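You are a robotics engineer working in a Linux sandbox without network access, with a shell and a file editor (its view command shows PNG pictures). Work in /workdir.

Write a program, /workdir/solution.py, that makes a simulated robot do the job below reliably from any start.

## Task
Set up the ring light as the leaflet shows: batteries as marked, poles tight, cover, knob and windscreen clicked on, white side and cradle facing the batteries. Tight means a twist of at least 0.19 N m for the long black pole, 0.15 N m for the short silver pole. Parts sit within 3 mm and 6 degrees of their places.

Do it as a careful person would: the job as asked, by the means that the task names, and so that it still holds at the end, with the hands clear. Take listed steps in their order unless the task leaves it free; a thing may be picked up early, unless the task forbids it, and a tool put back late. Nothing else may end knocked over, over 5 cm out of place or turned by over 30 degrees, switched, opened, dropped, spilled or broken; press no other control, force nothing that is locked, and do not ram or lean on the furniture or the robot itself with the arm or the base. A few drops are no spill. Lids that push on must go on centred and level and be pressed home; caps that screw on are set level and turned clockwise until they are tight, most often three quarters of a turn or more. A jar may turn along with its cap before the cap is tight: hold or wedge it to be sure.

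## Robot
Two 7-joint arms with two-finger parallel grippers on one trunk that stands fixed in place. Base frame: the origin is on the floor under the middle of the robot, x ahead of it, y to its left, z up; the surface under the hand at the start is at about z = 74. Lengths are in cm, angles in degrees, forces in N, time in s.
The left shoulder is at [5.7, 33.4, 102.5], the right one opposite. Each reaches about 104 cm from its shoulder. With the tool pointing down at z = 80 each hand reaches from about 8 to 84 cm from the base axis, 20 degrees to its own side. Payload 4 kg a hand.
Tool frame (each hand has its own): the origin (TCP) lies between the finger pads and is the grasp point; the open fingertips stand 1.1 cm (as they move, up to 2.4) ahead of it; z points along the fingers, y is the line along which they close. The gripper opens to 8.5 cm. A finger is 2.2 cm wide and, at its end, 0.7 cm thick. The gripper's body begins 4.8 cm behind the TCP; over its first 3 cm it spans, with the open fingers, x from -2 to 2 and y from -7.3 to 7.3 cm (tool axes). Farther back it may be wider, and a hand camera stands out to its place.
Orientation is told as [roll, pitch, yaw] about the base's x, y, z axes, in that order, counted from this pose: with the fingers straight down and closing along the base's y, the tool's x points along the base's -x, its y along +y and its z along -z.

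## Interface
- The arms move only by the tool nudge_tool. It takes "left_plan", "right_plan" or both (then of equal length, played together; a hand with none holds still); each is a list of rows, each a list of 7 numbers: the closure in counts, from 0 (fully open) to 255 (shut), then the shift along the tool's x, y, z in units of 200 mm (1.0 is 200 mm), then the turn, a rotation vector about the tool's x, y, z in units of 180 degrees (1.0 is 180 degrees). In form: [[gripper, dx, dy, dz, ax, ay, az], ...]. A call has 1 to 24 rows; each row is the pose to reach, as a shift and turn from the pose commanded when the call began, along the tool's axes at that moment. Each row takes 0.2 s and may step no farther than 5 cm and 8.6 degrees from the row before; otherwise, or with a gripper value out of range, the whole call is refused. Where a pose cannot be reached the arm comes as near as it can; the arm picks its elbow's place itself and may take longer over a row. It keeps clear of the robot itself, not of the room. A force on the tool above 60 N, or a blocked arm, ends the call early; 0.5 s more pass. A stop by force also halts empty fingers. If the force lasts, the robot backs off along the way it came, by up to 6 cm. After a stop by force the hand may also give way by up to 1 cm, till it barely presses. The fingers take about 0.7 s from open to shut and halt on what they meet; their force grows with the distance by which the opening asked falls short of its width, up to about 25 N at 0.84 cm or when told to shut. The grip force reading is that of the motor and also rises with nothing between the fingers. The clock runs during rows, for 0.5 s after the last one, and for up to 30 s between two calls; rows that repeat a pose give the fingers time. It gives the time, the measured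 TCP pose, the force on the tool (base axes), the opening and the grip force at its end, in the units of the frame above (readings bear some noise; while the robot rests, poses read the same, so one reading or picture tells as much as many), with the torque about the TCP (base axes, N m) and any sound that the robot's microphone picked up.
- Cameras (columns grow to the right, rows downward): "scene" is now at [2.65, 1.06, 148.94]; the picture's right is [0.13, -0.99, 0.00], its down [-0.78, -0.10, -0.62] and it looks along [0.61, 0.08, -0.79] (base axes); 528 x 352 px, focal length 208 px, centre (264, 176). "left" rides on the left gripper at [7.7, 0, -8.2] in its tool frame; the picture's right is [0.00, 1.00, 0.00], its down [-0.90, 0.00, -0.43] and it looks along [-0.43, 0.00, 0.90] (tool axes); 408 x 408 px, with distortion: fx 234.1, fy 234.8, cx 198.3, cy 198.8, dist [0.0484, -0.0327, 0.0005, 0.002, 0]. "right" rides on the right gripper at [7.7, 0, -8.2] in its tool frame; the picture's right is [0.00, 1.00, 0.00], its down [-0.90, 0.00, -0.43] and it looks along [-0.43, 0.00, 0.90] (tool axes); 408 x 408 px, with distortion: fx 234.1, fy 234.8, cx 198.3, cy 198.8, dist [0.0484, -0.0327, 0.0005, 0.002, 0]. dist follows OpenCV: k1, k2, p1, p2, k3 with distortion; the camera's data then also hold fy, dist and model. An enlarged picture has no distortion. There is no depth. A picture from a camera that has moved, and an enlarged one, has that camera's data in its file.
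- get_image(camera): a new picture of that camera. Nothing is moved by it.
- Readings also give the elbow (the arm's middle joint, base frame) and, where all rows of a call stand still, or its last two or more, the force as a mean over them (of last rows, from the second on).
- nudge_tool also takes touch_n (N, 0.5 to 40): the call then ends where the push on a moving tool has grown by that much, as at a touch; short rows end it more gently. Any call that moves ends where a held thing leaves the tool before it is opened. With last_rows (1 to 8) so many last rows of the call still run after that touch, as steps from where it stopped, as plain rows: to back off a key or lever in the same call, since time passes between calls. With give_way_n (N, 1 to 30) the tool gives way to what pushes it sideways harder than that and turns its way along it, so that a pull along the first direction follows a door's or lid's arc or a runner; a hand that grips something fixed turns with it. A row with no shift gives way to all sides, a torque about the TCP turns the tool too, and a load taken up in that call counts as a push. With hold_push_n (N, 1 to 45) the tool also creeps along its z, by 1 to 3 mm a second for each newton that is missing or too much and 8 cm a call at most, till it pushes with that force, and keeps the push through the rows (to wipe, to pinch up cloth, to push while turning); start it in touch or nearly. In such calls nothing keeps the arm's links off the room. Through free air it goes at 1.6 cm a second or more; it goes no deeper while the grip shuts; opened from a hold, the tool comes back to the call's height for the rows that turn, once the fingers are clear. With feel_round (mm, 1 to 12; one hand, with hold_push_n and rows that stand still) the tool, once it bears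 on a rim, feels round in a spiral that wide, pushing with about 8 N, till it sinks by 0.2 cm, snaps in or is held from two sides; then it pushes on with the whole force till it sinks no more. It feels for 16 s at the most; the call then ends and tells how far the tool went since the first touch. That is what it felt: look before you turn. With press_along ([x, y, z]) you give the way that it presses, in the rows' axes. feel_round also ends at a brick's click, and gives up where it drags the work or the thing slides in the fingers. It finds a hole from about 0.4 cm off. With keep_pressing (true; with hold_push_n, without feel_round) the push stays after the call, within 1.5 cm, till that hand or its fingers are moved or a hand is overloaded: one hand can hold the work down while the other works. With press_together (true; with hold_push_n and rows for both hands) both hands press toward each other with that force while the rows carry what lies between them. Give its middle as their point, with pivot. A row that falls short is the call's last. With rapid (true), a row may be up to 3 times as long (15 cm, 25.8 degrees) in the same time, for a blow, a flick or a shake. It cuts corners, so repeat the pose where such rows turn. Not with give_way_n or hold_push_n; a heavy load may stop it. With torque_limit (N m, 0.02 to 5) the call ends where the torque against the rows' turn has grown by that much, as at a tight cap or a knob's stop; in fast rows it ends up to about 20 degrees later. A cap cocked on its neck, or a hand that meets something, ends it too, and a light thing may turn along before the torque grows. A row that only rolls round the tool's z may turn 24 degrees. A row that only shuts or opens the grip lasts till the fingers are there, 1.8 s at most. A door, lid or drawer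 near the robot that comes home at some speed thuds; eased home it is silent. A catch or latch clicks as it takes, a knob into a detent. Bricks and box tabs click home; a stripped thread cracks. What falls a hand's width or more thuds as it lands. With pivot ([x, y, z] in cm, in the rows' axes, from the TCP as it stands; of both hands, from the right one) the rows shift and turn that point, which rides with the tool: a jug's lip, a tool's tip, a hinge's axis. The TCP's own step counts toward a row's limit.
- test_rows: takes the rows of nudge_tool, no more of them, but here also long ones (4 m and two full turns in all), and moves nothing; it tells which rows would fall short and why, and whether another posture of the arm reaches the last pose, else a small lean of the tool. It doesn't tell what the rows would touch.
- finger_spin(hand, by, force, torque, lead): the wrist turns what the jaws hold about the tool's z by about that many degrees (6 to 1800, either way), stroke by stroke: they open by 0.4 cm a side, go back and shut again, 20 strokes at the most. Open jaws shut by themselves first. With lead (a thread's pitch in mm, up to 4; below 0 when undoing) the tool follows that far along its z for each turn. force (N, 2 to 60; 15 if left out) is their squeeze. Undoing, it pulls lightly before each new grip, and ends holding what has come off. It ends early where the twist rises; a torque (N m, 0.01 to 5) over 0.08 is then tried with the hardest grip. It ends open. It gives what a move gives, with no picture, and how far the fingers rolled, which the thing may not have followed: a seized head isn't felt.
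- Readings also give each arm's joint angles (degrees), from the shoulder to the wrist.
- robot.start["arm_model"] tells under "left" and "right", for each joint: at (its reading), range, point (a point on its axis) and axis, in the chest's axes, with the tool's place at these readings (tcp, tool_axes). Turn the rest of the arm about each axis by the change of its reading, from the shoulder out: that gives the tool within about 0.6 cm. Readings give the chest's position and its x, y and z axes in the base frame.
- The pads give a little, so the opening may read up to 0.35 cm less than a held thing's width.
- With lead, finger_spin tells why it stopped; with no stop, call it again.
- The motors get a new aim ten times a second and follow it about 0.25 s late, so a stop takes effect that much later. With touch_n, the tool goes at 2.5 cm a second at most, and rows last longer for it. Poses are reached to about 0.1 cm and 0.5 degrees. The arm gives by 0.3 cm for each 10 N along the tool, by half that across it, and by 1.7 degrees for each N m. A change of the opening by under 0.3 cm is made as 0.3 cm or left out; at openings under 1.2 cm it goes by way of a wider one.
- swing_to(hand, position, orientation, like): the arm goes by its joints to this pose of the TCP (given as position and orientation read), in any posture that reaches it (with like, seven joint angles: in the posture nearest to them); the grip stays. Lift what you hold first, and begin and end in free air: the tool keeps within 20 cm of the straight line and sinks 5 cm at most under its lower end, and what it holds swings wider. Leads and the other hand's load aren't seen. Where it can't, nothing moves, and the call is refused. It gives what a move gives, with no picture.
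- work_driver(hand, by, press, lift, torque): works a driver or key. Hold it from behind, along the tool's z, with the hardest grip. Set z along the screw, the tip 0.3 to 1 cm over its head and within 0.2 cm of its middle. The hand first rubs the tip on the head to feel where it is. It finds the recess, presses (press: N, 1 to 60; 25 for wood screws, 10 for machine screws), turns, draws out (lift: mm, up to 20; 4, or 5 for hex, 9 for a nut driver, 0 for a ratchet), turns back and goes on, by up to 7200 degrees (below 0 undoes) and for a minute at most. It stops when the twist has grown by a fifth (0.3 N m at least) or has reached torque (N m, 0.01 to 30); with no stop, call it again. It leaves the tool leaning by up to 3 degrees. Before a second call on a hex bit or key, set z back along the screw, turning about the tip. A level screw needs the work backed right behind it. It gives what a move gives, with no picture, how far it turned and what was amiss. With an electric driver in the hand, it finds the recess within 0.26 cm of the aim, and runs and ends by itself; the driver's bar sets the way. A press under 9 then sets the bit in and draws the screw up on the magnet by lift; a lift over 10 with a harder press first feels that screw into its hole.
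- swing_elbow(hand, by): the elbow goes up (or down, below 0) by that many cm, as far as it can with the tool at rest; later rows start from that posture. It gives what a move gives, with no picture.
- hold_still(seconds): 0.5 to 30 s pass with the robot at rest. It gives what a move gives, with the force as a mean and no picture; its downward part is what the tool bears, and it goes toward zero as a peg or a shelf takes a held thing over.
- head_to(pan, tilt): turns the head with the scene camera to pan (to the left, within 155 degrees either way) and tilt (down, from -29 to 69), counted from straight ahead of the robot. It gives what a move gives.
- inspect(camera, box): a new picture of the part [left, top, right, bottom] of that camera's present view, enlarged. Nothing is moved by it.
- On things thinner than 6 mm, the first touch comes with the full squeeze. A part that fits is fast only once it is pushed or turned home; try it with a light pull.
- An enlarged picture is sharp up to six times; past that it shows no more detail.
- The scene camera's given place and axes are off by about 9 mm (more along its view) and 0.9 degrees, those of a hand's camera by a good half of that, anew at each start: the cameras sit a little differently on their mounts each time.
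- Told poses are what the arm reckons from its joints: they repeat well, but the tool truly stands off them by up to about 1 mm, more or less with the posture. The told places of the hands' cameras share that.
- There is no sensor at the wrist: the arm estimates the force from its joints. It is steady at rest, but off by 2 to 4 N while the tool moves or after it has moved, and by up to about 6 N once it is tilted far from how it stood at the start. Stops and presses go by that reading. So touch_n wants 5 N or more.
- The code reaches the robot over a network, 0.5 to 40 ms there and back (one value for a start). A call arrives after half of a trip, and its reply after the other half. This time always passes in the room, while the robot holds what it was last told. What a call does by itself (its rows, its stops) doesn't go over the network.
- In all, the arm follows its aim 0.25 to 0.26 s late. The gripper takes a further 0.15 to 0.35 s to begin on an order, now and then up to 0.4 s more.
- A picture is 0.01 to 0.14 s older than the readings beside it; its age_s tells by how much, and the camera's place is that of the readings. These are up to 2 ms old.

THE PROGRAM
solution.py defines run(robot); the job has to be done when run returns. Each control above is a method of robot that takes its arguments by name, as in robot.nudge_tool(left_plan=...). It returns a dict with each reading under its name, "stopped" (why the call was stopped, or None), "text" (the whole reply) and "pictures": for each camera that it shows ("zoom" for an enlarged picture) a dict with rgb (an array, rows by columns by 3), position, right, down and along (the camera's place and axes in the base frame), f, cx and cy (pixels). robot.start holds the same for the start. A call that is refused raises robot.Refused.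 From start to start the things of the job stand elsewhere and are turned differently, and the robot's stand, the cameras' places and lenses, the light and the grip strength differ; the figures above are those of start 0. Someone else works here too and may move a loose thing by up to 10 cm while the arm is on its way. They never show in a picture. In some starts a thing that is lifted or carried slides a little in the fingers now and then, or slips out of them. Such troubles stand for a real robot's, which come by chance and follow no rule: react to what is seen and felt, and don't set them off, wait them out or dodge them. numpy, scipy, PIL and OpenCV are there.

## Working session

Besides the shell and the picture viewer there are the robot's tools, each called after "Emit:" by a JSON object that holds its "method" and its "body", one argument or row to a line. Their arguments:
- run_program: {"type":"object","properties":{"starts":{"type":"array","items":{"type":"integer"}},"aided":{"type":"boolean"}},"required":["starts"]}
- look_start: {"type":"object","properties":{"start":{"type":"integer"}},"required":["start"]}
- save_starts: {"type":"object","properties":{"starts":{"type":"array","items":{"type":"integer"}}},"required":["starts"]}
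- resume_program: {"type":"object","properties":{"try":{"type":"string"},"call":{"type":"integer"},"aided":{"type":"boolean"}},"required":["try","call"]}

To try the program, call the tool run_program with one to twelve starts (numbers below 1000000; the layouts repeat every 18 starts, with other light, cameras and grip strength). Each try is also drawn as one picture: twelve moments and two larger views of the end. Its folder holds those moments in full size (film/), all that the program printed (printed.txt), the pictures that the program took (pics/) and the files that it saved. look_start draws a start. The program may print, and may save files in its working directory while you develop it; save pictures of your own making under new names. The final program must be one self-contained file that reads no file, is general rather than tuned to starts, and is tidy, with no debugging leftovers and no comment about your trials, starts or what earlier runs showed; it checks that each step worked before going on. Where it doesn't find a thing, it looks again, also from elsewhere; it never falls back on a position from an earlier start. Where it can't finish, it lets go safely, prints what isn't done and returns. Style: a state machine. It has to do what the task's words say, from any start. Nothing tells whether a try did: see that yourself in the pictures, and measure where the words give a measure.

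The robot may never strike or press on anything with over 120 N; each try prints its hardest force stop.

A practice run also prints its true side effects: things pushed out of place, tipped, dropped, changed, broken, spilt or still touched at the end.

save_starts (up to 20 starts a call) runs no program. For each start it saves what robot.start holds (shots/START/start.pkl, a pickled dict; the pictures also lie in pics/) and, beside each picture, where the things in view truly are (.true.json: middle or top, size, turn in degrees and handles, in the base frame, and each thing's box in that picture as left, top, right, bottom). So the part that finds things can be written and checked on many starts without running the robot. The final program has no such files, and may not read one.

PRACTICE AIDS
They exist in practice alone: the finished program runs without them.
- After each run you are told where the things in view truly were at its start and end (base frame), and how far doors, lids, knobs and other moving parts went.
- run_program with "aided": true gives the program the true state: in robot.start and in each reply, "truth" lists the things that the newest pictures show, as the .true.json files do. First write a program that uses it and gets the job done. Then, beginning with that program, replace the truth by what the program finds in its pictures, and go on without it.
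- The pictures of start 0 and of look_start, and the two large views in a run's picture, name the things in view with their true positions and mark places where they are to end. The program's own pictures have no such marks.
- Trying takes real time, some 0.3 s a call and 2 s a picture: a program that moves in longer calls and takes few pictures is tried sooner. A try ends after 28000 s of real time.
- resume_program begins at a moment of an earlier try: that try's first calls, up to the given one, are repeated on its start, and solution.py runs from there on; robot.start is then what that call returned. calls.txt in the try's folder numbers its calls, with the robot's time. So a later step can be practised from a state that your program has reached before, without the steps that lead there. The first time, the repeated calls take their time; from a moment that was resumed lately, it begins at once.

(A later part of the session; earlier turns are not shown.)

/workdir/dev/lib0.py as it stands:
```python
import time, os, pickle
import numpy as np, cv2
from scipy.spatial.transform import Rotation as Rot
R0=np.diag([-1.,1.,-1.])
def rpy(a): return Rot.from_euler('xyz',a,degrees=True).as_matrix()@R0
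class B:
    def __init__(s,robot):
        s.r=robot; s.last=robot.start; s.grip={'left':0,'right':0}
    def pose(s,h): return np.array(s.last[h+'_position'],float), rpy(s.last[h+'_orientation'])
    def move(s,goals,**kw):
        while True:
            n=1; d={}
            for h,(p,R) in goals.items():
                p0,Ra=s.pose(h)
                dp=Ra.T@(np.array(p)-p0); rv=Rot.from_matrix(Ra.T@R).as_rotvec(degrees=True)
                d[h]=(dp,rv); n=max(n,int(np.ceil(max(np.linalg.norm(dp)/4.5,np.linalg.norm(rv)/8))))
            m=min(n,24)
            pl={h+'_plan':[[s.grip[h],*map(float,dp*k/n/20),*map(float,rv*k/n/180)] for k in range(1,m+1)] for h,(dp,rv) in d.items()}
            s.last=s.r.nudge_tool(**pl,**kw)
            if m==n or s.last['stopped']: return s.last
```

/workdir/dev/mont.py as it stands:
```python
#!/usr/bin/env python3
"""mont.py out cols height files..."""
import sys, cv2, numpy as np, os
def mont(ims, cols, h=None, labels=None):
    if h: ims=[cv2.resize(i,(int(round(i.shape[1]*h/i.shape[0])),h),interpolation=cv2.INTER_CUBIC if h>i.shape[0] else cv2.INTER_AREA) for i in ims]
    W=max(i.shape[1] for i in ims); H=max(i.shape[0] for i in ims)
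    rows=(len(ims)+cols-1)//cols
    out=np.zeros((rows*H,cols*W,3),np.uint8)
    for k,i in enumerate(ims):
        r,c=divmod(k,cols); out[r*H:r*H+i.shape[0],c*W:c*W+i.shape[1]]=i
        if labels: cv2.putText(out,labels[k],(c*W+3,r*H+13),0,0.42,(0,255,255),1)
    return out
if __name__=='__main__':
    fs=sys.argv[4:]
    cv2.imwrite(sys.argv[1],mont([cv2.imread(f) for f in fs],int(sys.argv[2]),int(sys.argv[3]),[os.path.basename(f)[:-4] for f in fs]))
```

View /workdir/v/a.png

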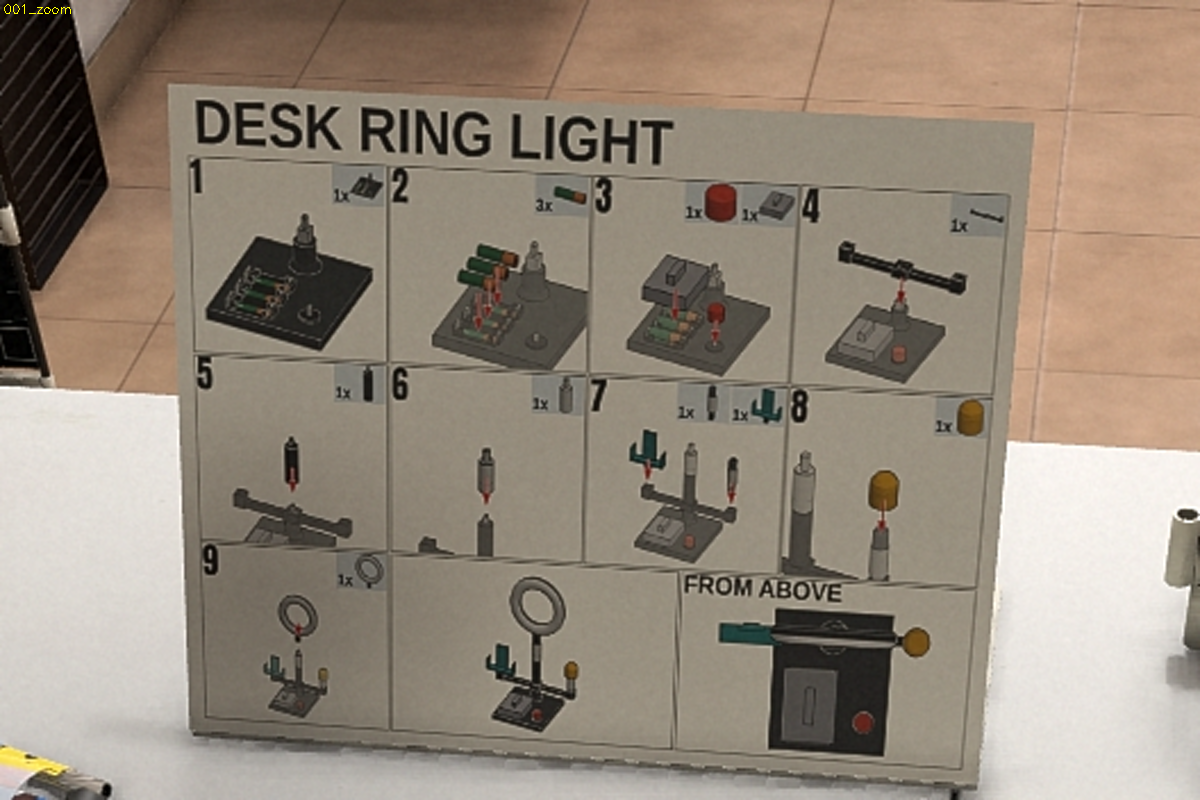

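View /workdir/v/b.png

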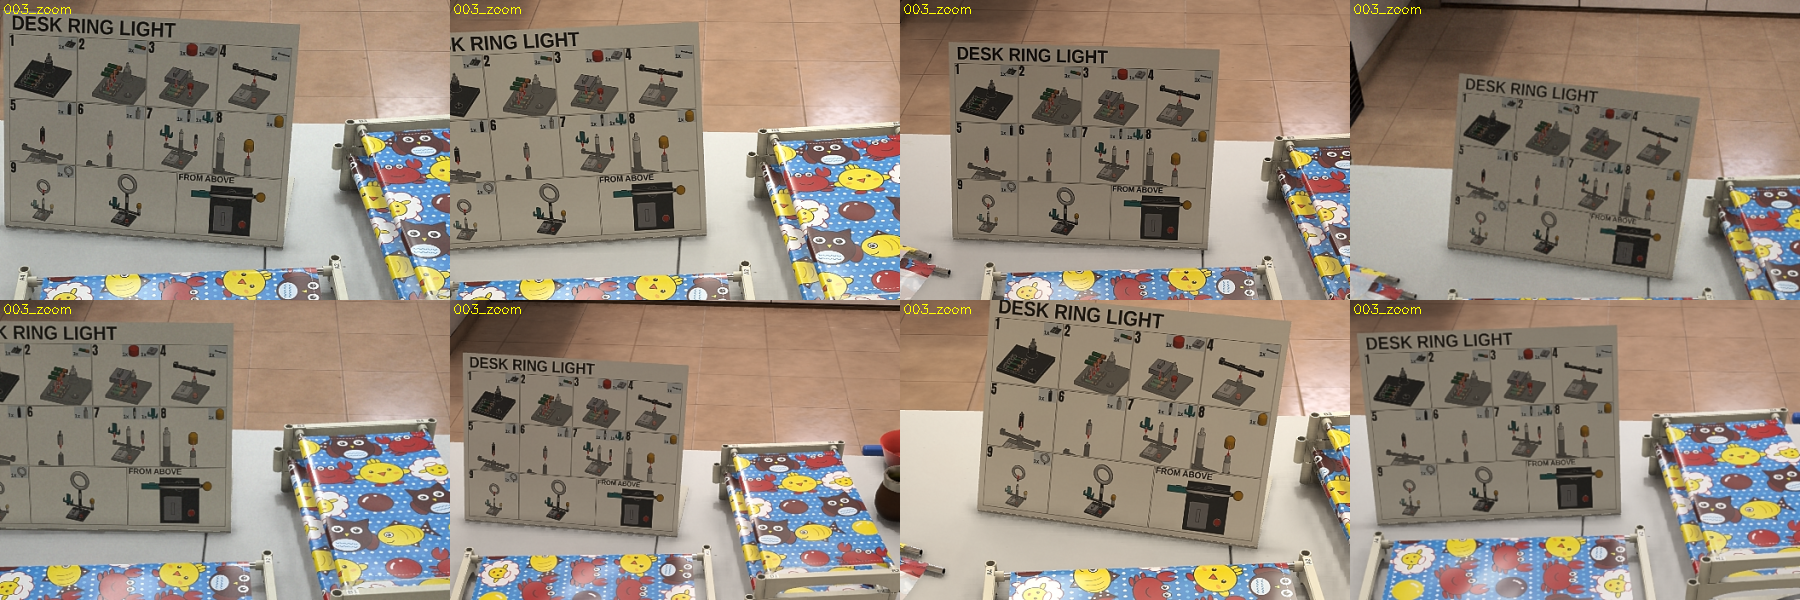

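Emit:
{"method": "run_program", "body": {
  "starts": [9,10,11,12,13,14,15,16,17]
}}

```text
start 9: the program ran to its end; ended at 4 s after 5 calls; force stops 0; side effects: none; picture: runs/005_start9/film.png
truly, at the start (base frame, cm): ring light foot middle [54.1, 1.9, 77.8], turned 179.0 degrees; crossbar middle [71.0, 28.9, 76.3], turned 73.0 degrees; small light ring middle [67.5, -25.5, 84.4], turned -90.0 degrees; phone cradle middle [55.7, -30.0, 79.6], turned -90.0 degrees; microphone middle [72.8, -8.5, 78.2], turned 156.0 degrees; battery middle [62.2, 30.6, 75.8], turned -169.0 degrees; battery middle [54.5, 32.8, 76.2], turned 0.0 degrees; battery middle [52.6, 19.4, 75.8], turned -29.0 degrees; battery cover middle [71.8, 11.9, 76.3], turned -88.0 degrees; dimmer knob middle [49.1, 38.0, 74.9], turned 156.0 degrees; long black pole middle [72.9, -24.8, 78.2], turned 172.0 degrees; short silver pole middle [61.1, -40.2, 75.2], turned -14.0 degrees; foam windscreen middle [53.6, -10.6, 77.0], turned -51.0 degrees; ring parts board middle [61.0, -22.5, 75.5], turned -90.0 degrees; battery parts board middle [61.0, 26.5, 74.9], turned -90.0 degrees
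truly, at the end (base frame, cm): ring light foot middle [54.1, 1.9, 77.8], turned 179.0 degrees; crossbar middle [71.0, 28.9, 76.3], turned 73.0 degrees; small light ring middle [67.5, -25.5, 84.4], turned -90.0 degrees; phone cradle middle [55.7, -30.0, 79.6], turned -90.0 degrees; microphone middle [72.8, -8.5, 78.2], turned 156.0 degrees; battery middle [62.2, 30.6, 75.8], turned -169.0 degrees; battery middle [54.5, 32.8, 76.2], turned 0.0 degrees; battery middle [52.6, 19.4, 75.8], turned -29.0 degrees; battery cover middle [71.8, 11.9, 76.3], turned -88.0 degrees; dimmer knob middle [49.1, 38.0, 74.9], turned 156.0 degrees; long black pole middle [72.9, -24.8, 78.2], turned 172.0 degrees; short silver pole middle [61.1, -40.2, 75.2], turned -14.0 degrees; foam windscreen middle [53.6, -10.6, 77.0], turned -51.0 degrees

start 10: the program ran to its end; ended at 4 s after 5 calls; force stops 0; side effects: none; picture: runs/005_start10/film.png
truly, at the start (base frame, cm): ring light foot middle [54.5, 1.9, 77.8], turned 99.0 degrees; crossbar middle [62.5, 26.5, 76.3], turned -90.0 degrees; small light ring middle [63.1, -26.9, 84.4], turned -90.0 degrees; phone cradle middle [51.3, -31.4, 79.6], turned -90.0 degrees; microphone middle [45.0, -21.8, 78.2], turned 154.0 degrees; battery middle [57.5, 42.9, 74.7], turned 159.0 degrees; battery middle [42.9, 43.7, 74.7], turned 41.0 degrees; battery middle [67.7, 15.3, 74.7], turned -91.0 degrees; battery cover middle [51.5, 19.5, 76.7], turned -90.0 degrees; dimmer knob middle [54.9, 25.8, 76.0], turned 66.0 degrees; long black pole middle [72.5, -29.2, 75.2], turned 83.0 degrees; short silver pole middle [53.6, -11.6, 78.6], turned 14.0 degrees; foam windscreen middle [53.3, -20.9, 77.0], turned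 -22.0 degrees; ring parts board middle [56.6, -23.9, 75.5], turned -90.0 degrees; battery parts board middle [56.0, 26.5, 74.9], turned -90.0 degrees
truly, at the end (base frame, cm): ring light foot middle [54.5, 1.9, 77.8], turned 99.0 degrees; crossbar middle [62.5, 26.5, 76.3], turned -90.0 degrees; small light ring middle [63.1, -26.9, 84.4], turned -90.0 degrees; phone cradle middle [51.3, -31.4, 79.6], turned -90.0 degrees; microphone middle [45.0, -21.8, 78.2], turned 154.0 degrees; battery middle [57.5, 42.9, 74.7], turned 159.0 degrees; battery middle [42.9, 43.7, 74.7], turned 41.0 degrees; battery middle [67.7, 15.3, 74.7], turned -91.0 degrees; battery cover middle [51.5, 19.5, 76.7], turned -90.0 degrees; dimmer knob middle [54.9, 25.8, 76.0], turned 66.0 degrees; long black pole middle [72.5, -29.2, 75.2], turned 83.0 degrees; short silver pole middle [53.6, -11.6, 78.6], turned 14.0 degrees; foam windscreen middle [53.3, -20.9, 77.0], turned -22.0 degrees

start 11: the program ran to its end; ended at 4 s after 5 calls; force stops 0; side effects: none; picture: runs/005_start11/film.png
truly, at the start (base frame, cm): ring light foot middle [64.7, 2.8, 77.8], turned 1.0 degrees; crossbar middle [77.5, 23.6, 76.3], turned 91.0 degrees; small light ring middle [76.6, -26.0, 84.4], turned -93.0 degrees; phone cradle middle [64.6, -29.8, 79.6], turned -93.0 degrees; microphone middle [73.8, -5.5, 75.0], turned -4.0 degrees; battery middle [73.6, 43.3, 74.7], turned -138.0 degrees; battery middle [71.7, 29.8, 75.8], turned -21.0 degrees; battery middle [65.8, 27.2, 75.8], turned 119.0 degrees; battery cover middle [66.1, 20.1, 76.7], turned -93.0 degrees; dimmer knob middle [70.6, 41.1, 75.3], turned -22.0 degrees; long black pole middle [71.9, -28.5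, 79.3], turned 131.0 degrees; foam windscreen middle [71.9, -22.7, 77.0], turned -24.0 degrees; battery parts board middle [70.9, 26.9, 74.9], turned -93.0 degrees
truly, at the end (base frame, cm): ring light foot middle [64.7, 2.8, 77.8], turned 1.0 degrees; crossbar middle [77.5, 23.6, 76.3], turned 91.0 degrees; small light ring middle [76.6, -26.0, 84.4], turned -93.0 degrees; phone cradle middle [64.6, -29.8, 79.6], turned -93.0 degrees; microphone middle [73.8, -5.5, 75.0], turned -4.0 degrees; battery middle [73.6, 43.3, 74.7], turned -138.0 degrees; battery middle [71.7, 29.8, 75.8], turned -21.0 degrees; battery middle [65.8, 27.2, 75.8], turned 119.0 degrees; battery cover middle [66.1, 20.1, 76.7], turned -93.0 degrees; dimmer knob middle [70.6, 41.1, 75.3], turned -22.0 degrees; long black pole middle [71.9, -28.5, 79.3], turned 131.0 degrees; short silver pole middle [82.1, -23.4, 77.5], turned -167.0 degrees; foam windscreen middle [71.9, -22.7, 77.0], turned -24.0 degrees

start 12: the program ran to its end; ended at 3 s after 5 calls; force stops 0; side effects: none; picture: runs/005_start12/film.png
truly, at the start (base frame, cm): ring light foot middle [63.5, 12.0, 77.8], turned -90.0 degrees; crossbar middle [66.3, 41.3, 76.3], turned 87.0 degrees; small light ring middle [68.4, -16.9, 84.4], turned -77.0 degrees; phone cradle middle [57.9, -23.8, 79.6], turned -77.0 degrees; microphone middle [63.1, -18.7, 79.3], turned 135.0 degrees; battery middle [74.2, 37.7, 74.7], turned -73.0 degrees; battery middle [53.0, 52.1, 74.7], turned 134.0 degrees; battery middle [72.7, 27.8, 75.4], turned -22.0 degrees; battery cover middle [52.7, 25.3, 76.7], turned 100.0 degrees; dimmer knob middle [59.1, 50.6, 75.2], turned -18.0 degrees; long black pole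 middle [57.8, 2.4, 76.3], turned 46.0 degrees; short silver pole middle [57.7, -8.9, 78.6], turned -133.0 degrees; foam windscreen middle [75.3, -8.9, 75.7], turned 82.0 degrees; battery parts board middle [61.0, 35.8, 74.9], turned -91.0 degrees
truly, at the end (base frame, cm): ring light foot middle [63.5, 12.0, 77.8], turned -90.0 degrees; crossbar middle [66.3, 41.3, 76.3], turned 87.0 degrees; small light ring middle [68.4, -16.9, 84.4], turned -77.0 degrees; phone cradle middle [57.9, -23.8, 79.6], turned -77.0 degrees; microphone middle [63.1, -18.7, 79.3], turned 135.0 degrees; battery middle [74.2, 37.7, 74.7], turned -73.0 degrees; battery middle [53.0, 52.1, 74.7], turned 134.0 degrees; battery middle [72.7, 27.8, 75.4], turned -22.0 degrees; battery cover middle [52.7, 25.3, 76.7], turned 100.0 degrees; dimmer knob middle [59.1, 50.6, 75.2], turned -18.0 degrees; long black pole middle [57.8, 2.4, 76.3], turned 46.0 degrees; short silver pole middle [57.7, -8.9, 78.6], turned -133.0 degrees; foam windscreen middle [75.3, -8.9, 75.7], turned 82.0 degrees

start 13: the program ran to its end; ended at 4 s after 5 calls; force stops 0; side effects: none; picture: runs/005_start13/film.png
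truly, at the start (base frame, cm): ring light foot middle [68.5, -3.0, 77.8], turned -90.0 degrees; crossbar middle [74.8, 21.1, 76.3], turned -83.0 degrees; small light ring middle [74.0, -29.3, 84.4], turned -83.0 degrees; phone cradle middle [62.8, -35.1, 79.6], turned -83.0 degrees; microphone middle [69.5, -18.8, 79.3], turned -26.0 degrees; battery middle [55.1, 30.9, 75.3], turned 154.0 degrees; battery middle [57.8, 22.0, 75.8], turned 115.0 degrees; battery middle [68.8, 22.8, 75.8], turned -94.0 degrees; battery cover middle [59.7, 13.3, 76.7], turned 70.0 degrees; dimmer knob middle [62.7, 34.1, 74.9], turned 108.0 degrees; long black pole middle [57.1, -45.5, 75.2], turned -18.0 degrees; short silver pole middle [72.3, -14.0, 78.6], turned -118.0 degrees; foam windscreen middle [53.7, -17.0, 76.4], turned -91.0 degrees; ring parts board middle [67.2, -27.0, 75.5], turned -83.0 degrees; battery parts board middle [68.4, 20.3, 74.9], turned -83.0 degrees
truly, at the end (base frame, cm): ring light foot middle [68.5, -3.0, 77.8], turned -90.0 degrees; crossbar middle [74.8, 21.1, 76.3], turned -83.0 degrees; small light ring middle [74.0, -29.3, 84.4], turned -83.0 degrees; phone cradle middle [62.8, -35.1, 79.6], turned -83.0 degrees; microphone middle [69.5, -18.8, 79.3], turned -26.0 degrees; battery middle [55.1, 30.9, 75.3], turned 154.0 degrees; battery middle [57.8, 22.0, 75.8], turned 115.0 degrees; battery middle [68.8, 22.8, 75.8], turned -94.0 degrees; battery cover middle [59.7, 13.3, 76.7], turned 70.0 degrees; dimmer knob middle [62.7, 34.1, 74.9], turned 108.0 degrees; long black pole middle [57.1, -45.5, 75.2], turned -18.0 degrees; short silver pole middle [72.3, -14.0, 78.6], turned -118.0 degrees; foam windscreen middle [53.7, -17.0, 76.4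], turned -91.0 degrees

start 14: the program ran to its end; ended at 6 s after 5 calls; force stops 0; side effects: none; picture: runs/005_start14/film.png
truly, at the start (base frame, cm): ring light foot middle [63.5, 12.0, 77.8], turned -90.0 degrees; crossbar middle [71.4, 33.8, 76.3], turned -94.0 degrees; small light ring middle [70.0, -16.7, 84.4], turned -95.0 degrees; phone cradle middle [57.8, -20.2, 79.6], turned -95.0 degrees; microphone middle [67.1, 0.8, 78.2], turned 164.0 degrees; battery middle [60.3, 37.1, 75.8], turned -57.0 degrees; battery middle [60.4, 48.1, 75.8], turned 10.0 degrees; battery middle [66.4, 47.3, 75.8], turned -80.0 degrees; battery cover middle [54.4, 26.6, 76.7], turned 130.0 degrees; dimmer knob middle [65.8, 38.5, 76.0], turned -160.0 degrees; long black pole middle [62.4, -11.6, 79.3], turned 99.0 degrees; short silver pole middle [54.8, -3.2, 78.6], turned 171.0 degrees; foam windscreen middle [49.1, -30.9, 75.7], turned 80.0 degrees; battery parts board middle [61.0, 35.6, 74.9], turned -91.0 degrees; ring parts board middle [63.7, -13.2, 75.5], turned -95.0 degrees
truly, at the end (base frame, cm): ring light foot middle [63.5, 12.0, 77.8], turned -90.0 degrees; crossbar middle [71.4, 33.8, 76.3], turned -94.0 degrees; small light ring middle [70.0, -16.7, 84.4], turned -95.0 degrees; phone cradle middle [57.8, -20.2, 79.6], turned -95.0 degrees; microphone middle [67.1, 0.8, 78.2], turned 164.0 degrees; battery middle [60.3, 37.1, 75.8], turned -57.0 degrees; battery middle [60.4, 48.1, 75.8], turned 10.0 degrees; battery middle [66.4, 47.3, 75.8], turned -80.0 degrees; battery cover middle [54.4, 26.6, 76.7], turned 130.0 degrees; dimmer knob middle [65.8, 38.5, 76.0], turned -160.0 degrees; long black pole middle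 [62.4, -11.6, 79.3], turned 99.0 degrees; short silver pole middle [54.8, -3.2, 78.6], turned 171.0 degrees; foam windscreen middle [49.1, -30.9, 75.7], turned 80.0 degrees

start 15: the program ran to its end; ended at 4 s after 5 calls; force stops 0; side effects: none; picture: runs/005_start15/film.png
truly, at the start (base frame, cm): ring light foot middle [58.5, 7.0, 77.8], turned -90.0 degrees; crossbar middle [62.9, 40.6, 76.3], turned 86.0 degrees; small light ring middle [65.4, -18.5, 84.4], turned -83.0 degrees; phone cradle middle [54.2, -24.4, 79.6], turned -83.0 degrees; microphone middle [53.7, -7.3, 79.3], turned 10.0 degrees; battery middle [61.6, 20.7, 75.8], turned 114.0 degrees; battery middle [50.1, 47.4, 74.7], turned -130.0 degrees; battery middle [47.3, 49.2, 74.7], turned 8.0 degrees; battery cover middle [52.8, 23.0, 76.7], turned -9.0 degrees; dimmer knob middle [44.1, 18.9, 75.4], turned -93.0 degrees; long black pole middle [60.6, -34.5, 75.3], turned 16.0 degrees; short silver pole middle [58.6, -24.3, 78.6], turned -10.0 degrees; foam windscreen middle [44.5, -19.6, 75.7], turned 107.0 degrees; battery parts board middle [56.0, 31.3, 74.9], turned -91.0 degrees; ring parts board middle [58.6, -16.3, 75.5], turned -83.0 degrees
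truly, at the end (base frame, cm): ring light foot middle [58.5, 7.0, 77.8], turned -90.0 degrees; crossbar middle [62.9, 40.6, 76.3], turned 86.0 degrees; small light ring middle [65.4, -18.5, 84.4], turned -83.0 degrees; phone cradle middle [54.2, -24.4, 79.6], turned -83.0 degrees; microphone middle [53.7, -7.3, 79.3], turned 10.0 degrees; battery middle [61.6, 20.7, 75.8], turned 114.0 degrees; battery middle [50.1, 47.4, 74.7], turned -130.0 degrees; battery middle [47.3, 49.2, 74.7], turned 8.0 degrees; battery cover middle [52.8, 23.0, 76.7], turned -9.0 degrees; dimmer knob middle [44.1, 18.9, 75.4], turned -93.0 degrees; long black pole middle [60.6, -34.5, 75.3], turned 16.0 degrees; short silver pole middle [58.6, -24.3, 78.6], turned -10.0 degrees; foam windscreen middle [44.5, -19.6, 75.7], turned 107.0 degrees

start 16: the program ran to its end; ended at 5 s after 5 calls; force stops 0; side effects: none; picture: runs/005_start16/film.png
truly, at the start (base frame, cm): ring light foot middle [68.5, -3.0, 77.8], turned -90.0 degrees; crossbar middle [71.4, 21.3, 76.3], turned -94.0 degrees; small light ring middle [72.8, -31.9, 84.4], turned -91.0 degrees; phone cradle middle [60.9, -36.2, 79.6], turned -91.0 degrees; microphone middle [81.2, -33.1, 75.1], turned -83.0 degrees; battery middle [77.9, 23.1, 74.7], turned -112.0 degrees; battery middle [63.8, 42.0, 74.7], turned -14.0 degrees; battery middle [65.0, 22.2, 75.8], turned 119.0 degrees; battery cover middle [62.9, 14.0, 76.7], turned 99.0 degrees; dimmer knob middle [55.4, 27.1, 76.0], turned -111.0 degrees; long black pole middle [61.9, -21.9, 79.3], turned -100.0 degrees; short silver pole middle [53.3, -12.5, 75.3], turned -136.0 degrees; foam windscreen middle [69.4, -12.4, 75.7],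 turned 172.0 degrees; ring parts board middle [66.3, -28.8, 75.5], turned -91.0 degrees; battery parts board middle [64.9, 21.8, 74.9], turned -94.0 degrees
truly, at the end (base frame, cm): ring light foot middle [68.5, -3.0, 77.8], turned -90.0 degrees; crossbar middle [71.4, 21.3, 76.3], turned -94.0 degrees; small light ring middle [72.8, -31.9, 84.4], turned -91.0 degrees; phone cradle middle [60.9, -36.2, 79.6], turned -91.0 degrees; microphone middle [81.2, -33.1, 75.1], turned -83.0 degrees; battery middle [77.9, 23.1, 74.7], turned -112.0 degrees; battery middle [63.8, 42.0, 74.7], turned -14.0 degrees; battery middle [65.0, 22.2, 75.8], turned 119.0 degrees; battery cover middle [62.9, 14.0, 76.7], turned 99.0 degrees; dimmer knob middle [55.4, 27.1, 76.0], turned -111.0 degrees; long black pole middle [61.9, -21.9, 79.3], turned -100.0 degrees; short silver pole middle [53.3, -12.5, 75.3], turned -136.0 degrees; foam windscreen middle [69.4, -12.4, 75.7], turned 172.0 degrees

start 17: the program ran to its end; ended at 4 s after 5 calls; force stops 0; side effects: none; picture: runs/005_start17/film.png
truly, at the start (base frame, cm): ring light foot middle [68.5, 7.0, 77.8], turned -90.0 degrees; crossbar middle [72.9, 33.3, 76.3], turned -80.0 degrees; small light ring middle [73.1, -23.0, 84.4], turned -96.0 degrees; phone cradle middle [60.9, -26.2, 79.6], turned -96.0 degrees; microphone middle [68.9, -16.7, 79.3], turned 72.0 degrees; battery middle [60.4, 49.0, 74.7], turned -34.0 degrees; battery middle [78.0, 44.4, 74.7], turned -77.0 degrees; battery middle [66.2, 34.3, 75.8], turned 96.0 degrees; battery cover middle [59.3, 24.6, 76.7], turned -67.0 degrees; dimmer knob middle [54.5, 32.5, 75.2], turned -75.0 degrees; long black pole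 middle [83.3, -24.5, 75.3], turned -100.0 degrees; short silver pole middle [80.4, -27.9, 75.3], turned -90.0 degrees; foam windscreen middle [66.9, -22.8, 77.0], turned 86.0 degrees; ring parts board middle [67.0, -19.3, 75.5], turned -96.0 degrees; battery parts board middle [66.5, 32.2, 74.9], turned -80.0 degrees
truly, at the end (base frame, cm): ring light foot middle [68.5, 7.0, 77.8], turned -90.0 degrees; crossbar middle [72.9, 33.3, 76.3], turned -80.0 degrees; small light ring middle [73.1, -23.0, 84.4], turned -96.0 degrees; phone cradle middle [60.9, -26.2, 79.6], turned -96.0 degrees; microphone middle [68.9, -16.7, 79.3], turned 72.0 degrees; battery middle [60.4, 49.0, 74.7], turned -34.0 degrees; battery middle [78.0, 44.4, 74.7], turned -77.0 degrees; battery middle [66.2, 34.3, 75.8], turned 96.0 degrees; battery cover middle [59.3, 24.6, 76.7], turned -67.0 degrees; dimmer knob middle [54.5, 32.5, 75.2], turned -75.0 degrees; long black pole middle [83.3, -24.5, 75.3], turned -100.0 degrees; short silver pole middle [80.4, -27.9, 75.3], turned -90.0 degrees; foam windscreen middle [66.9, -22.8, 77.0], turned 86.0 degrees
```

```bash
cd /workdir; rm v/*.png; python3 - <<'EOF'
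import sys,glob,cv2
sys.path.insert(0,'dev')
from mont import mont
def f(s,n): return glob.glob(f'runs/00[45]_start{s}/pics/00{n}_zoom.png')[0]
cv2.imwrite('v/a.png',mont([cv2.imread(f(s,4))[30:310,40:] for s in range(18)],4,None,[str(s) for s in range(18)]))
cv2.imwrite('v/b.png',mont([cv2.imread(f(s,5))[10:310,:470] for s in range(18)],4,None,[str(s) for s in range(18)]))
cv2.imwrite('v/c.png',mont([cv2.imread(f(s,3))[:330,:450] for s in range(9,18)],5,220,[str(s) for s in range(9,18)]))
EOF
```

```text
Traceback (most recent call last):
  File "<stdin>", line 7, in <module>
  File "<stdin>", line 4, in f
IndexError: list index out of range
```

View /workdir/v/a.png

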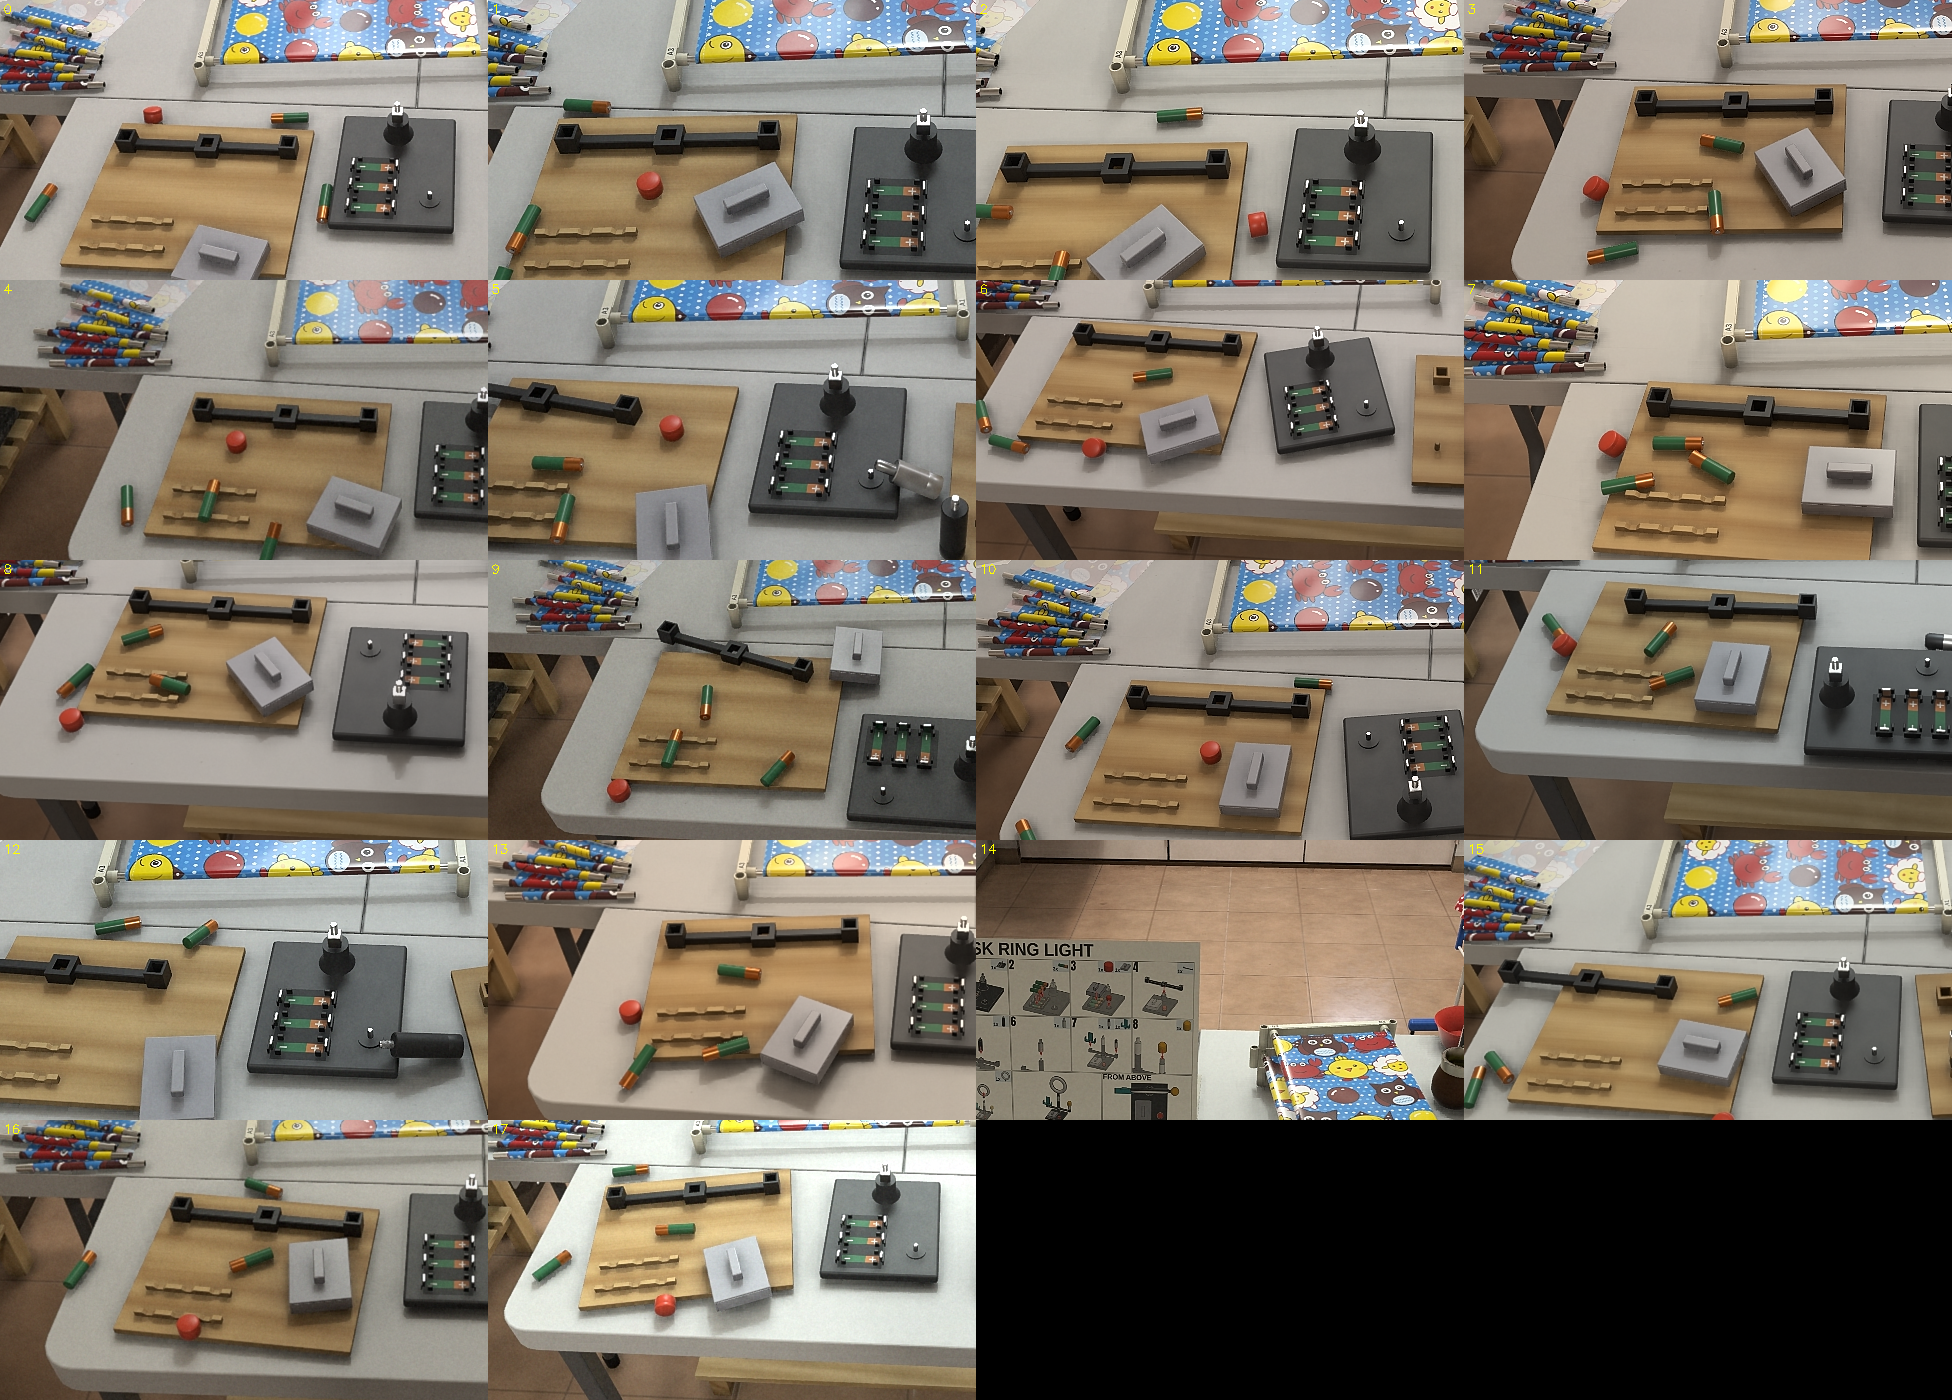

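View /workdir/v/b.png

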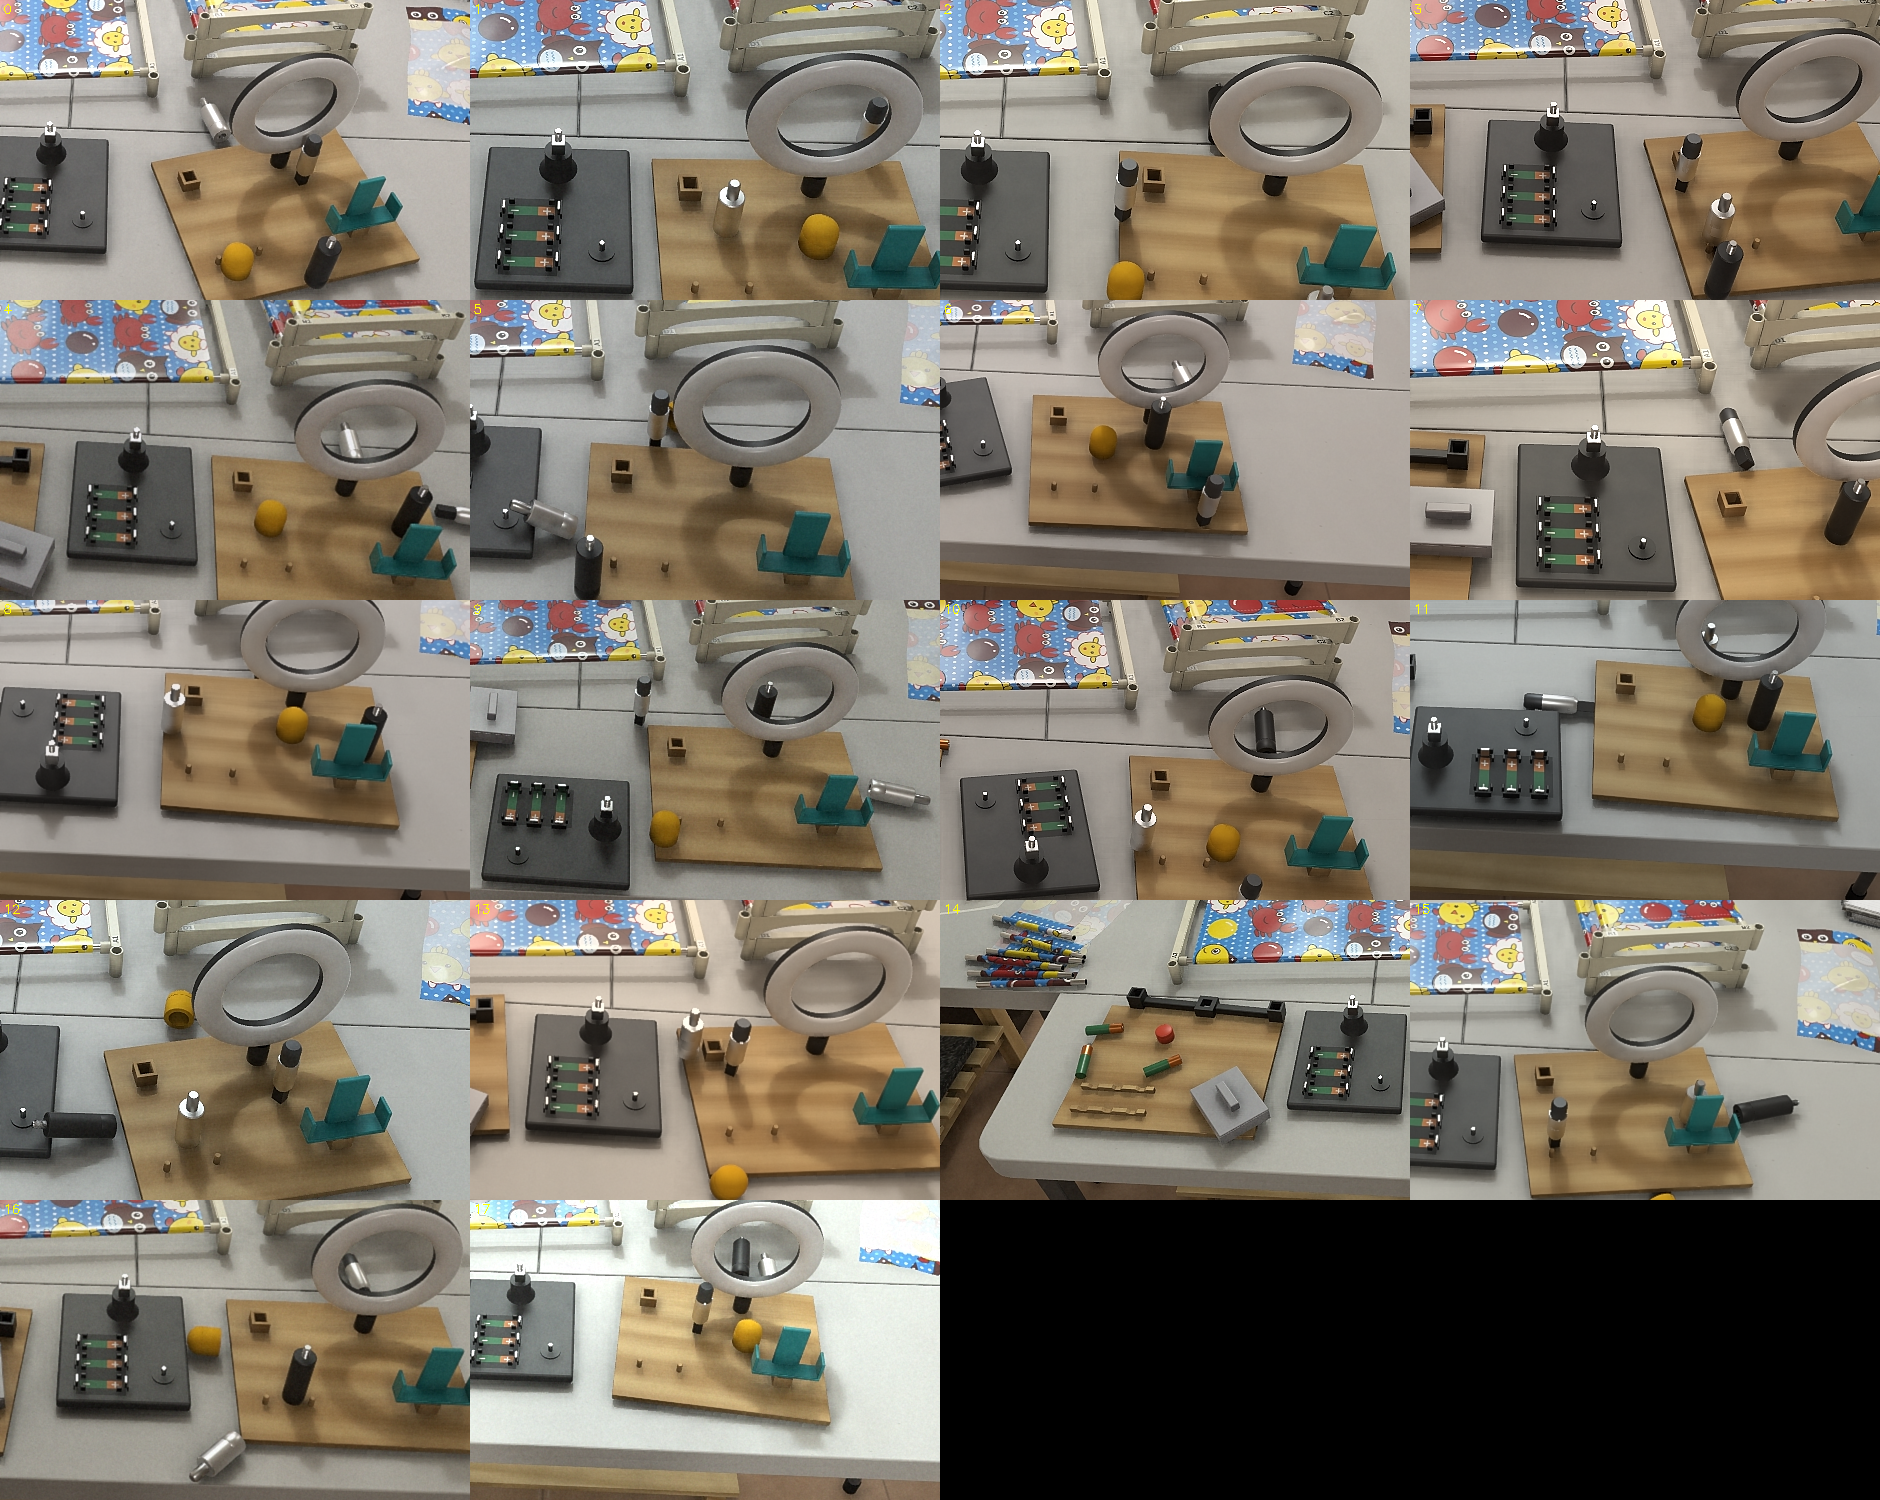

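View /workdir/v/c.png

```text
The path /workdir/v/c.png does not exist. Please provide a valid path.
```

```bash
cd /workdir; python3 - <<'EOF'
import pickle,numpy as np,sys
sys.path.insert(0,'dev')
from lib0 import *
np.set_printoptions(precision=3,suppress=True,linewidth=200)
for s in range(0,18,2):
    S=pickle.load(open(f'shots/{s}/start.pkl','rb'))
    for h in ['left','right']:
        p=np.array(S[h+'_position']);R=rpy(S[h+'_orientation']);c=S['pictures'][h]
        m=S['arm_model'][h]
        P=np.array(m['point']);A=np.array(m['axis'])
        print(s,h[0],R.T@(c['position']-p),R.T@c['along'],R.T@c['right'],c['f'],c['cx'],c['cy'],np.array(m['tcp'])+S['chest position']-p, np.round(m['at']))
# zero configuration
def zero(m):
    P=np.array(m['point']);A=np.array(m['axis']);q=np.radians(m['at']);t=np.array(m['tcp']);T=np.array(m['tool_axes']).T
    for i in range(7):
        R=Rot.from_rotvec(-q[i]*A[i]/np.linalg.norm(A[i])).as_matrix()
        P[i+1:]=(P[i+1:]-P[i])@R.T+P[i];A[i+1:]=A[i+1:]@R.T;t=R@(t-P[i])+P[i];T=R@T
    return P,A,t,T
for h in ['left','right']:
    P,A,t,T=zero(S['arm_model'][h]); print(np.c_[P,A]);print(t);print(T)
EOF
```

```text
0 l [ 7.666 -0.034 -8.073] [-0.428 -0.001  0.904] [0.    1.    0.001] 234.1 198.3 198.8 [ 0.01  0.01 -0.01] [-41.  27. -71.  87.  25.  84. 149.]
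0 r [ 7.566 -0.109 -8.193] [-0.428 -0.001  0.904] [0.001 1.    0.002] 234.1 198.3 198.8 [ 0.02 -0.01  0.  ] [  1.  21. -39.  82.  13.  82. 140.]
2 l [ 7.71 -0.03 -8.1 ] [-0.431  0.001  0.902] [ 0.  1. -0.] 234.1 198.3 198.8 [ 0.01 -0.01  0.03] [-17.  28. -45.  89.  20.  72. 149.]
2 r [ 7.75  -0.091 -8.18 ] [-0.43  -0.001  0.903] [0.    1.    0.001] 234.1 198.3 198.8 [ 0.01 -0.01  0.03] [ -1.  32. -40.  73.  20.  82. 143.]
4 l [ 7.664  0.05  -8.087] [-0.43  -0.001  0.903] [-0.001  1.     0.   ] 234.1 198.3 198.8 [-0.02  0.01  0.  ] [ -4.  19. -21.  83.   7.  79. 163.]
4 r [ 7.636  0.087 -8.153] [-0.43  -0.001  0.903] [-0.     1.     0.001] 234.1 198.3 198.8 [-0.01  0.01  0.  ] [-16.  15. -49.  85.  12.  85. 147.]
6 l [ 7.66  0.04 -8.13] [-0.431  0.001  0.902] [-0.     1.    -0.001] 234.1 198.3 198.8 [ 0.01  0.01 -0.  ] [-14.  17. -31.  83.   9.  82. 163.]
6 r [ 7.66   0.076 -8.16 ] [-0.431  0.002  0.902] [ 0.     1.    -0.002] 234.1 198.3 198.8 [ 0.01  0.02 -0.02] [  2.  33. -35.  76.  19.  76. 143.]
8 l [ 7.686  0.02  -8.113] [-0.43   0.     0.903] [-0.001  1.    -0.001] 234.1 198.3 198.8 [ 0.02  0.03 -0.01] [-32.  35. -65.  82.  32.  83. 148.]
8 r [ 7.82   0.046 -8.19 ] [-0.43   0.001  0.903] [-0.001  1.    -0.001] 234.1 198.3 198.8 [ 0.01  0.02 -0.01] [ -1.  32. -37.  77.  19.  78. 144.]
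10 l [ 7.71 -0.03 -8.09] [-0.429  0.001  0.903] [-0.001  1.    -0.001] 234.1 198.3 198.8 [ 0.01  0.01 -0.01] [-37.  25. -82.  89.  25.  87. 134.]
10 r [ 7.72 -0.07 -8.17] [-0.429  0.     0.903] [-0.     1.    -0.001] 234.1 198.3 198.8 [0.01 0.02 0.  ] [-12.  19. -49.  86.  14.  82. 142.]
12 l [ 7.7   -0.006 -8.09 ] [-0.429  0.001  0.903] [ 0.002  1.    -0.   ] 234.1 198.3 198.8 [ 0.02 -0.01  0.01] [-32.  18. -49.  90.  14.  79. 162.]
12 r [ 7.9   0.05 -8.12] [-0.429  0.001  0.903] [ 0.002  1.    -0.001] 234.1 198.3 198.8 [0.01 0.02 0.  ] [  -6.   25.   38.   76.  -15.   84. -137.]
14 l [ 7.936  0.    -8.004] [-0.429 -0.     0.903] [0.001 1.    0.001] 234.1 198.3 198.8 [-0.02  0.    0.  ] [-43.  26. -73.  86.  25.  86. 150.]
14 r [ 7.61 -0.08 -8.2 ] [-0.43  -0.     0.903] [0.001 1.    0.   ] 234.1 198.3 198.8 [-0.02 -0.02  0.  ] [ 33.  17. -11.  90.   3.  74. 135.]
16 l [ 7.67 -0.05 -8.12] [-0.43   0.002  0.903] [ 0.002  1.    -0.001] 234.1 198.3 198.8 [ 0.02 -0.01  0.01] [  5.  14. -25.  82.   6.  85. 150.]
16 r [ 7.57  -0.056 -8.18 ] [-0.431  0.001  0.903] [ 0.001  1.    -0.   ] 234.1 198.3 198.8 [ 0.03  0.01 -0.01] [-30.  30. -68.  81.  27.  87. 144.]
[[  6.     33.    -12.84    0.      0.     -1.   ]
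 [  5.997  33.541   0.     -0.      1.      0.   ]
 [  5.999  34.175  21.037  -0.     -0.      1.   ]
 [  5.999  33.534  42.078  -0.      1.      0.   ]
 [  6.002  32.899  62.915  -0.     -0.      1.   ]
 [  6.     32.883  73.512  -0.      1.      0.   ]
 [  5.993  32.863  90.252  -0.     -0.      1.   ]]
[  5.987  32.86  104.462]
[[-1.  0. -0.]
 [-0. -1. -0.]
 [-0. -0.  1.]]
[[  6.    -33.    -12.84    0.      0.      1.   ]
 [  6.    -33.533   0.      0.      1.      0.   ]
 [  6.004 -34.171  21.037  -0.      0.     -1.   ]
 [  5.999 -33.536  42.08   -0.      1.     -0.   ]
 [  6.007 -32.898  62.927  -0.     -0.     -1.   ]
 [  6.005 -32.879  73.51   -0.      1.     -0.   ]
 [  5.992 -32.859  90.26   -0.     -0.     -1.   ]]
[  5.982 -32.854 104.46 ]
[[-1.  0.  0.]
 [-0. -1.  0.]
 [ 0.  0.  1.]]
```

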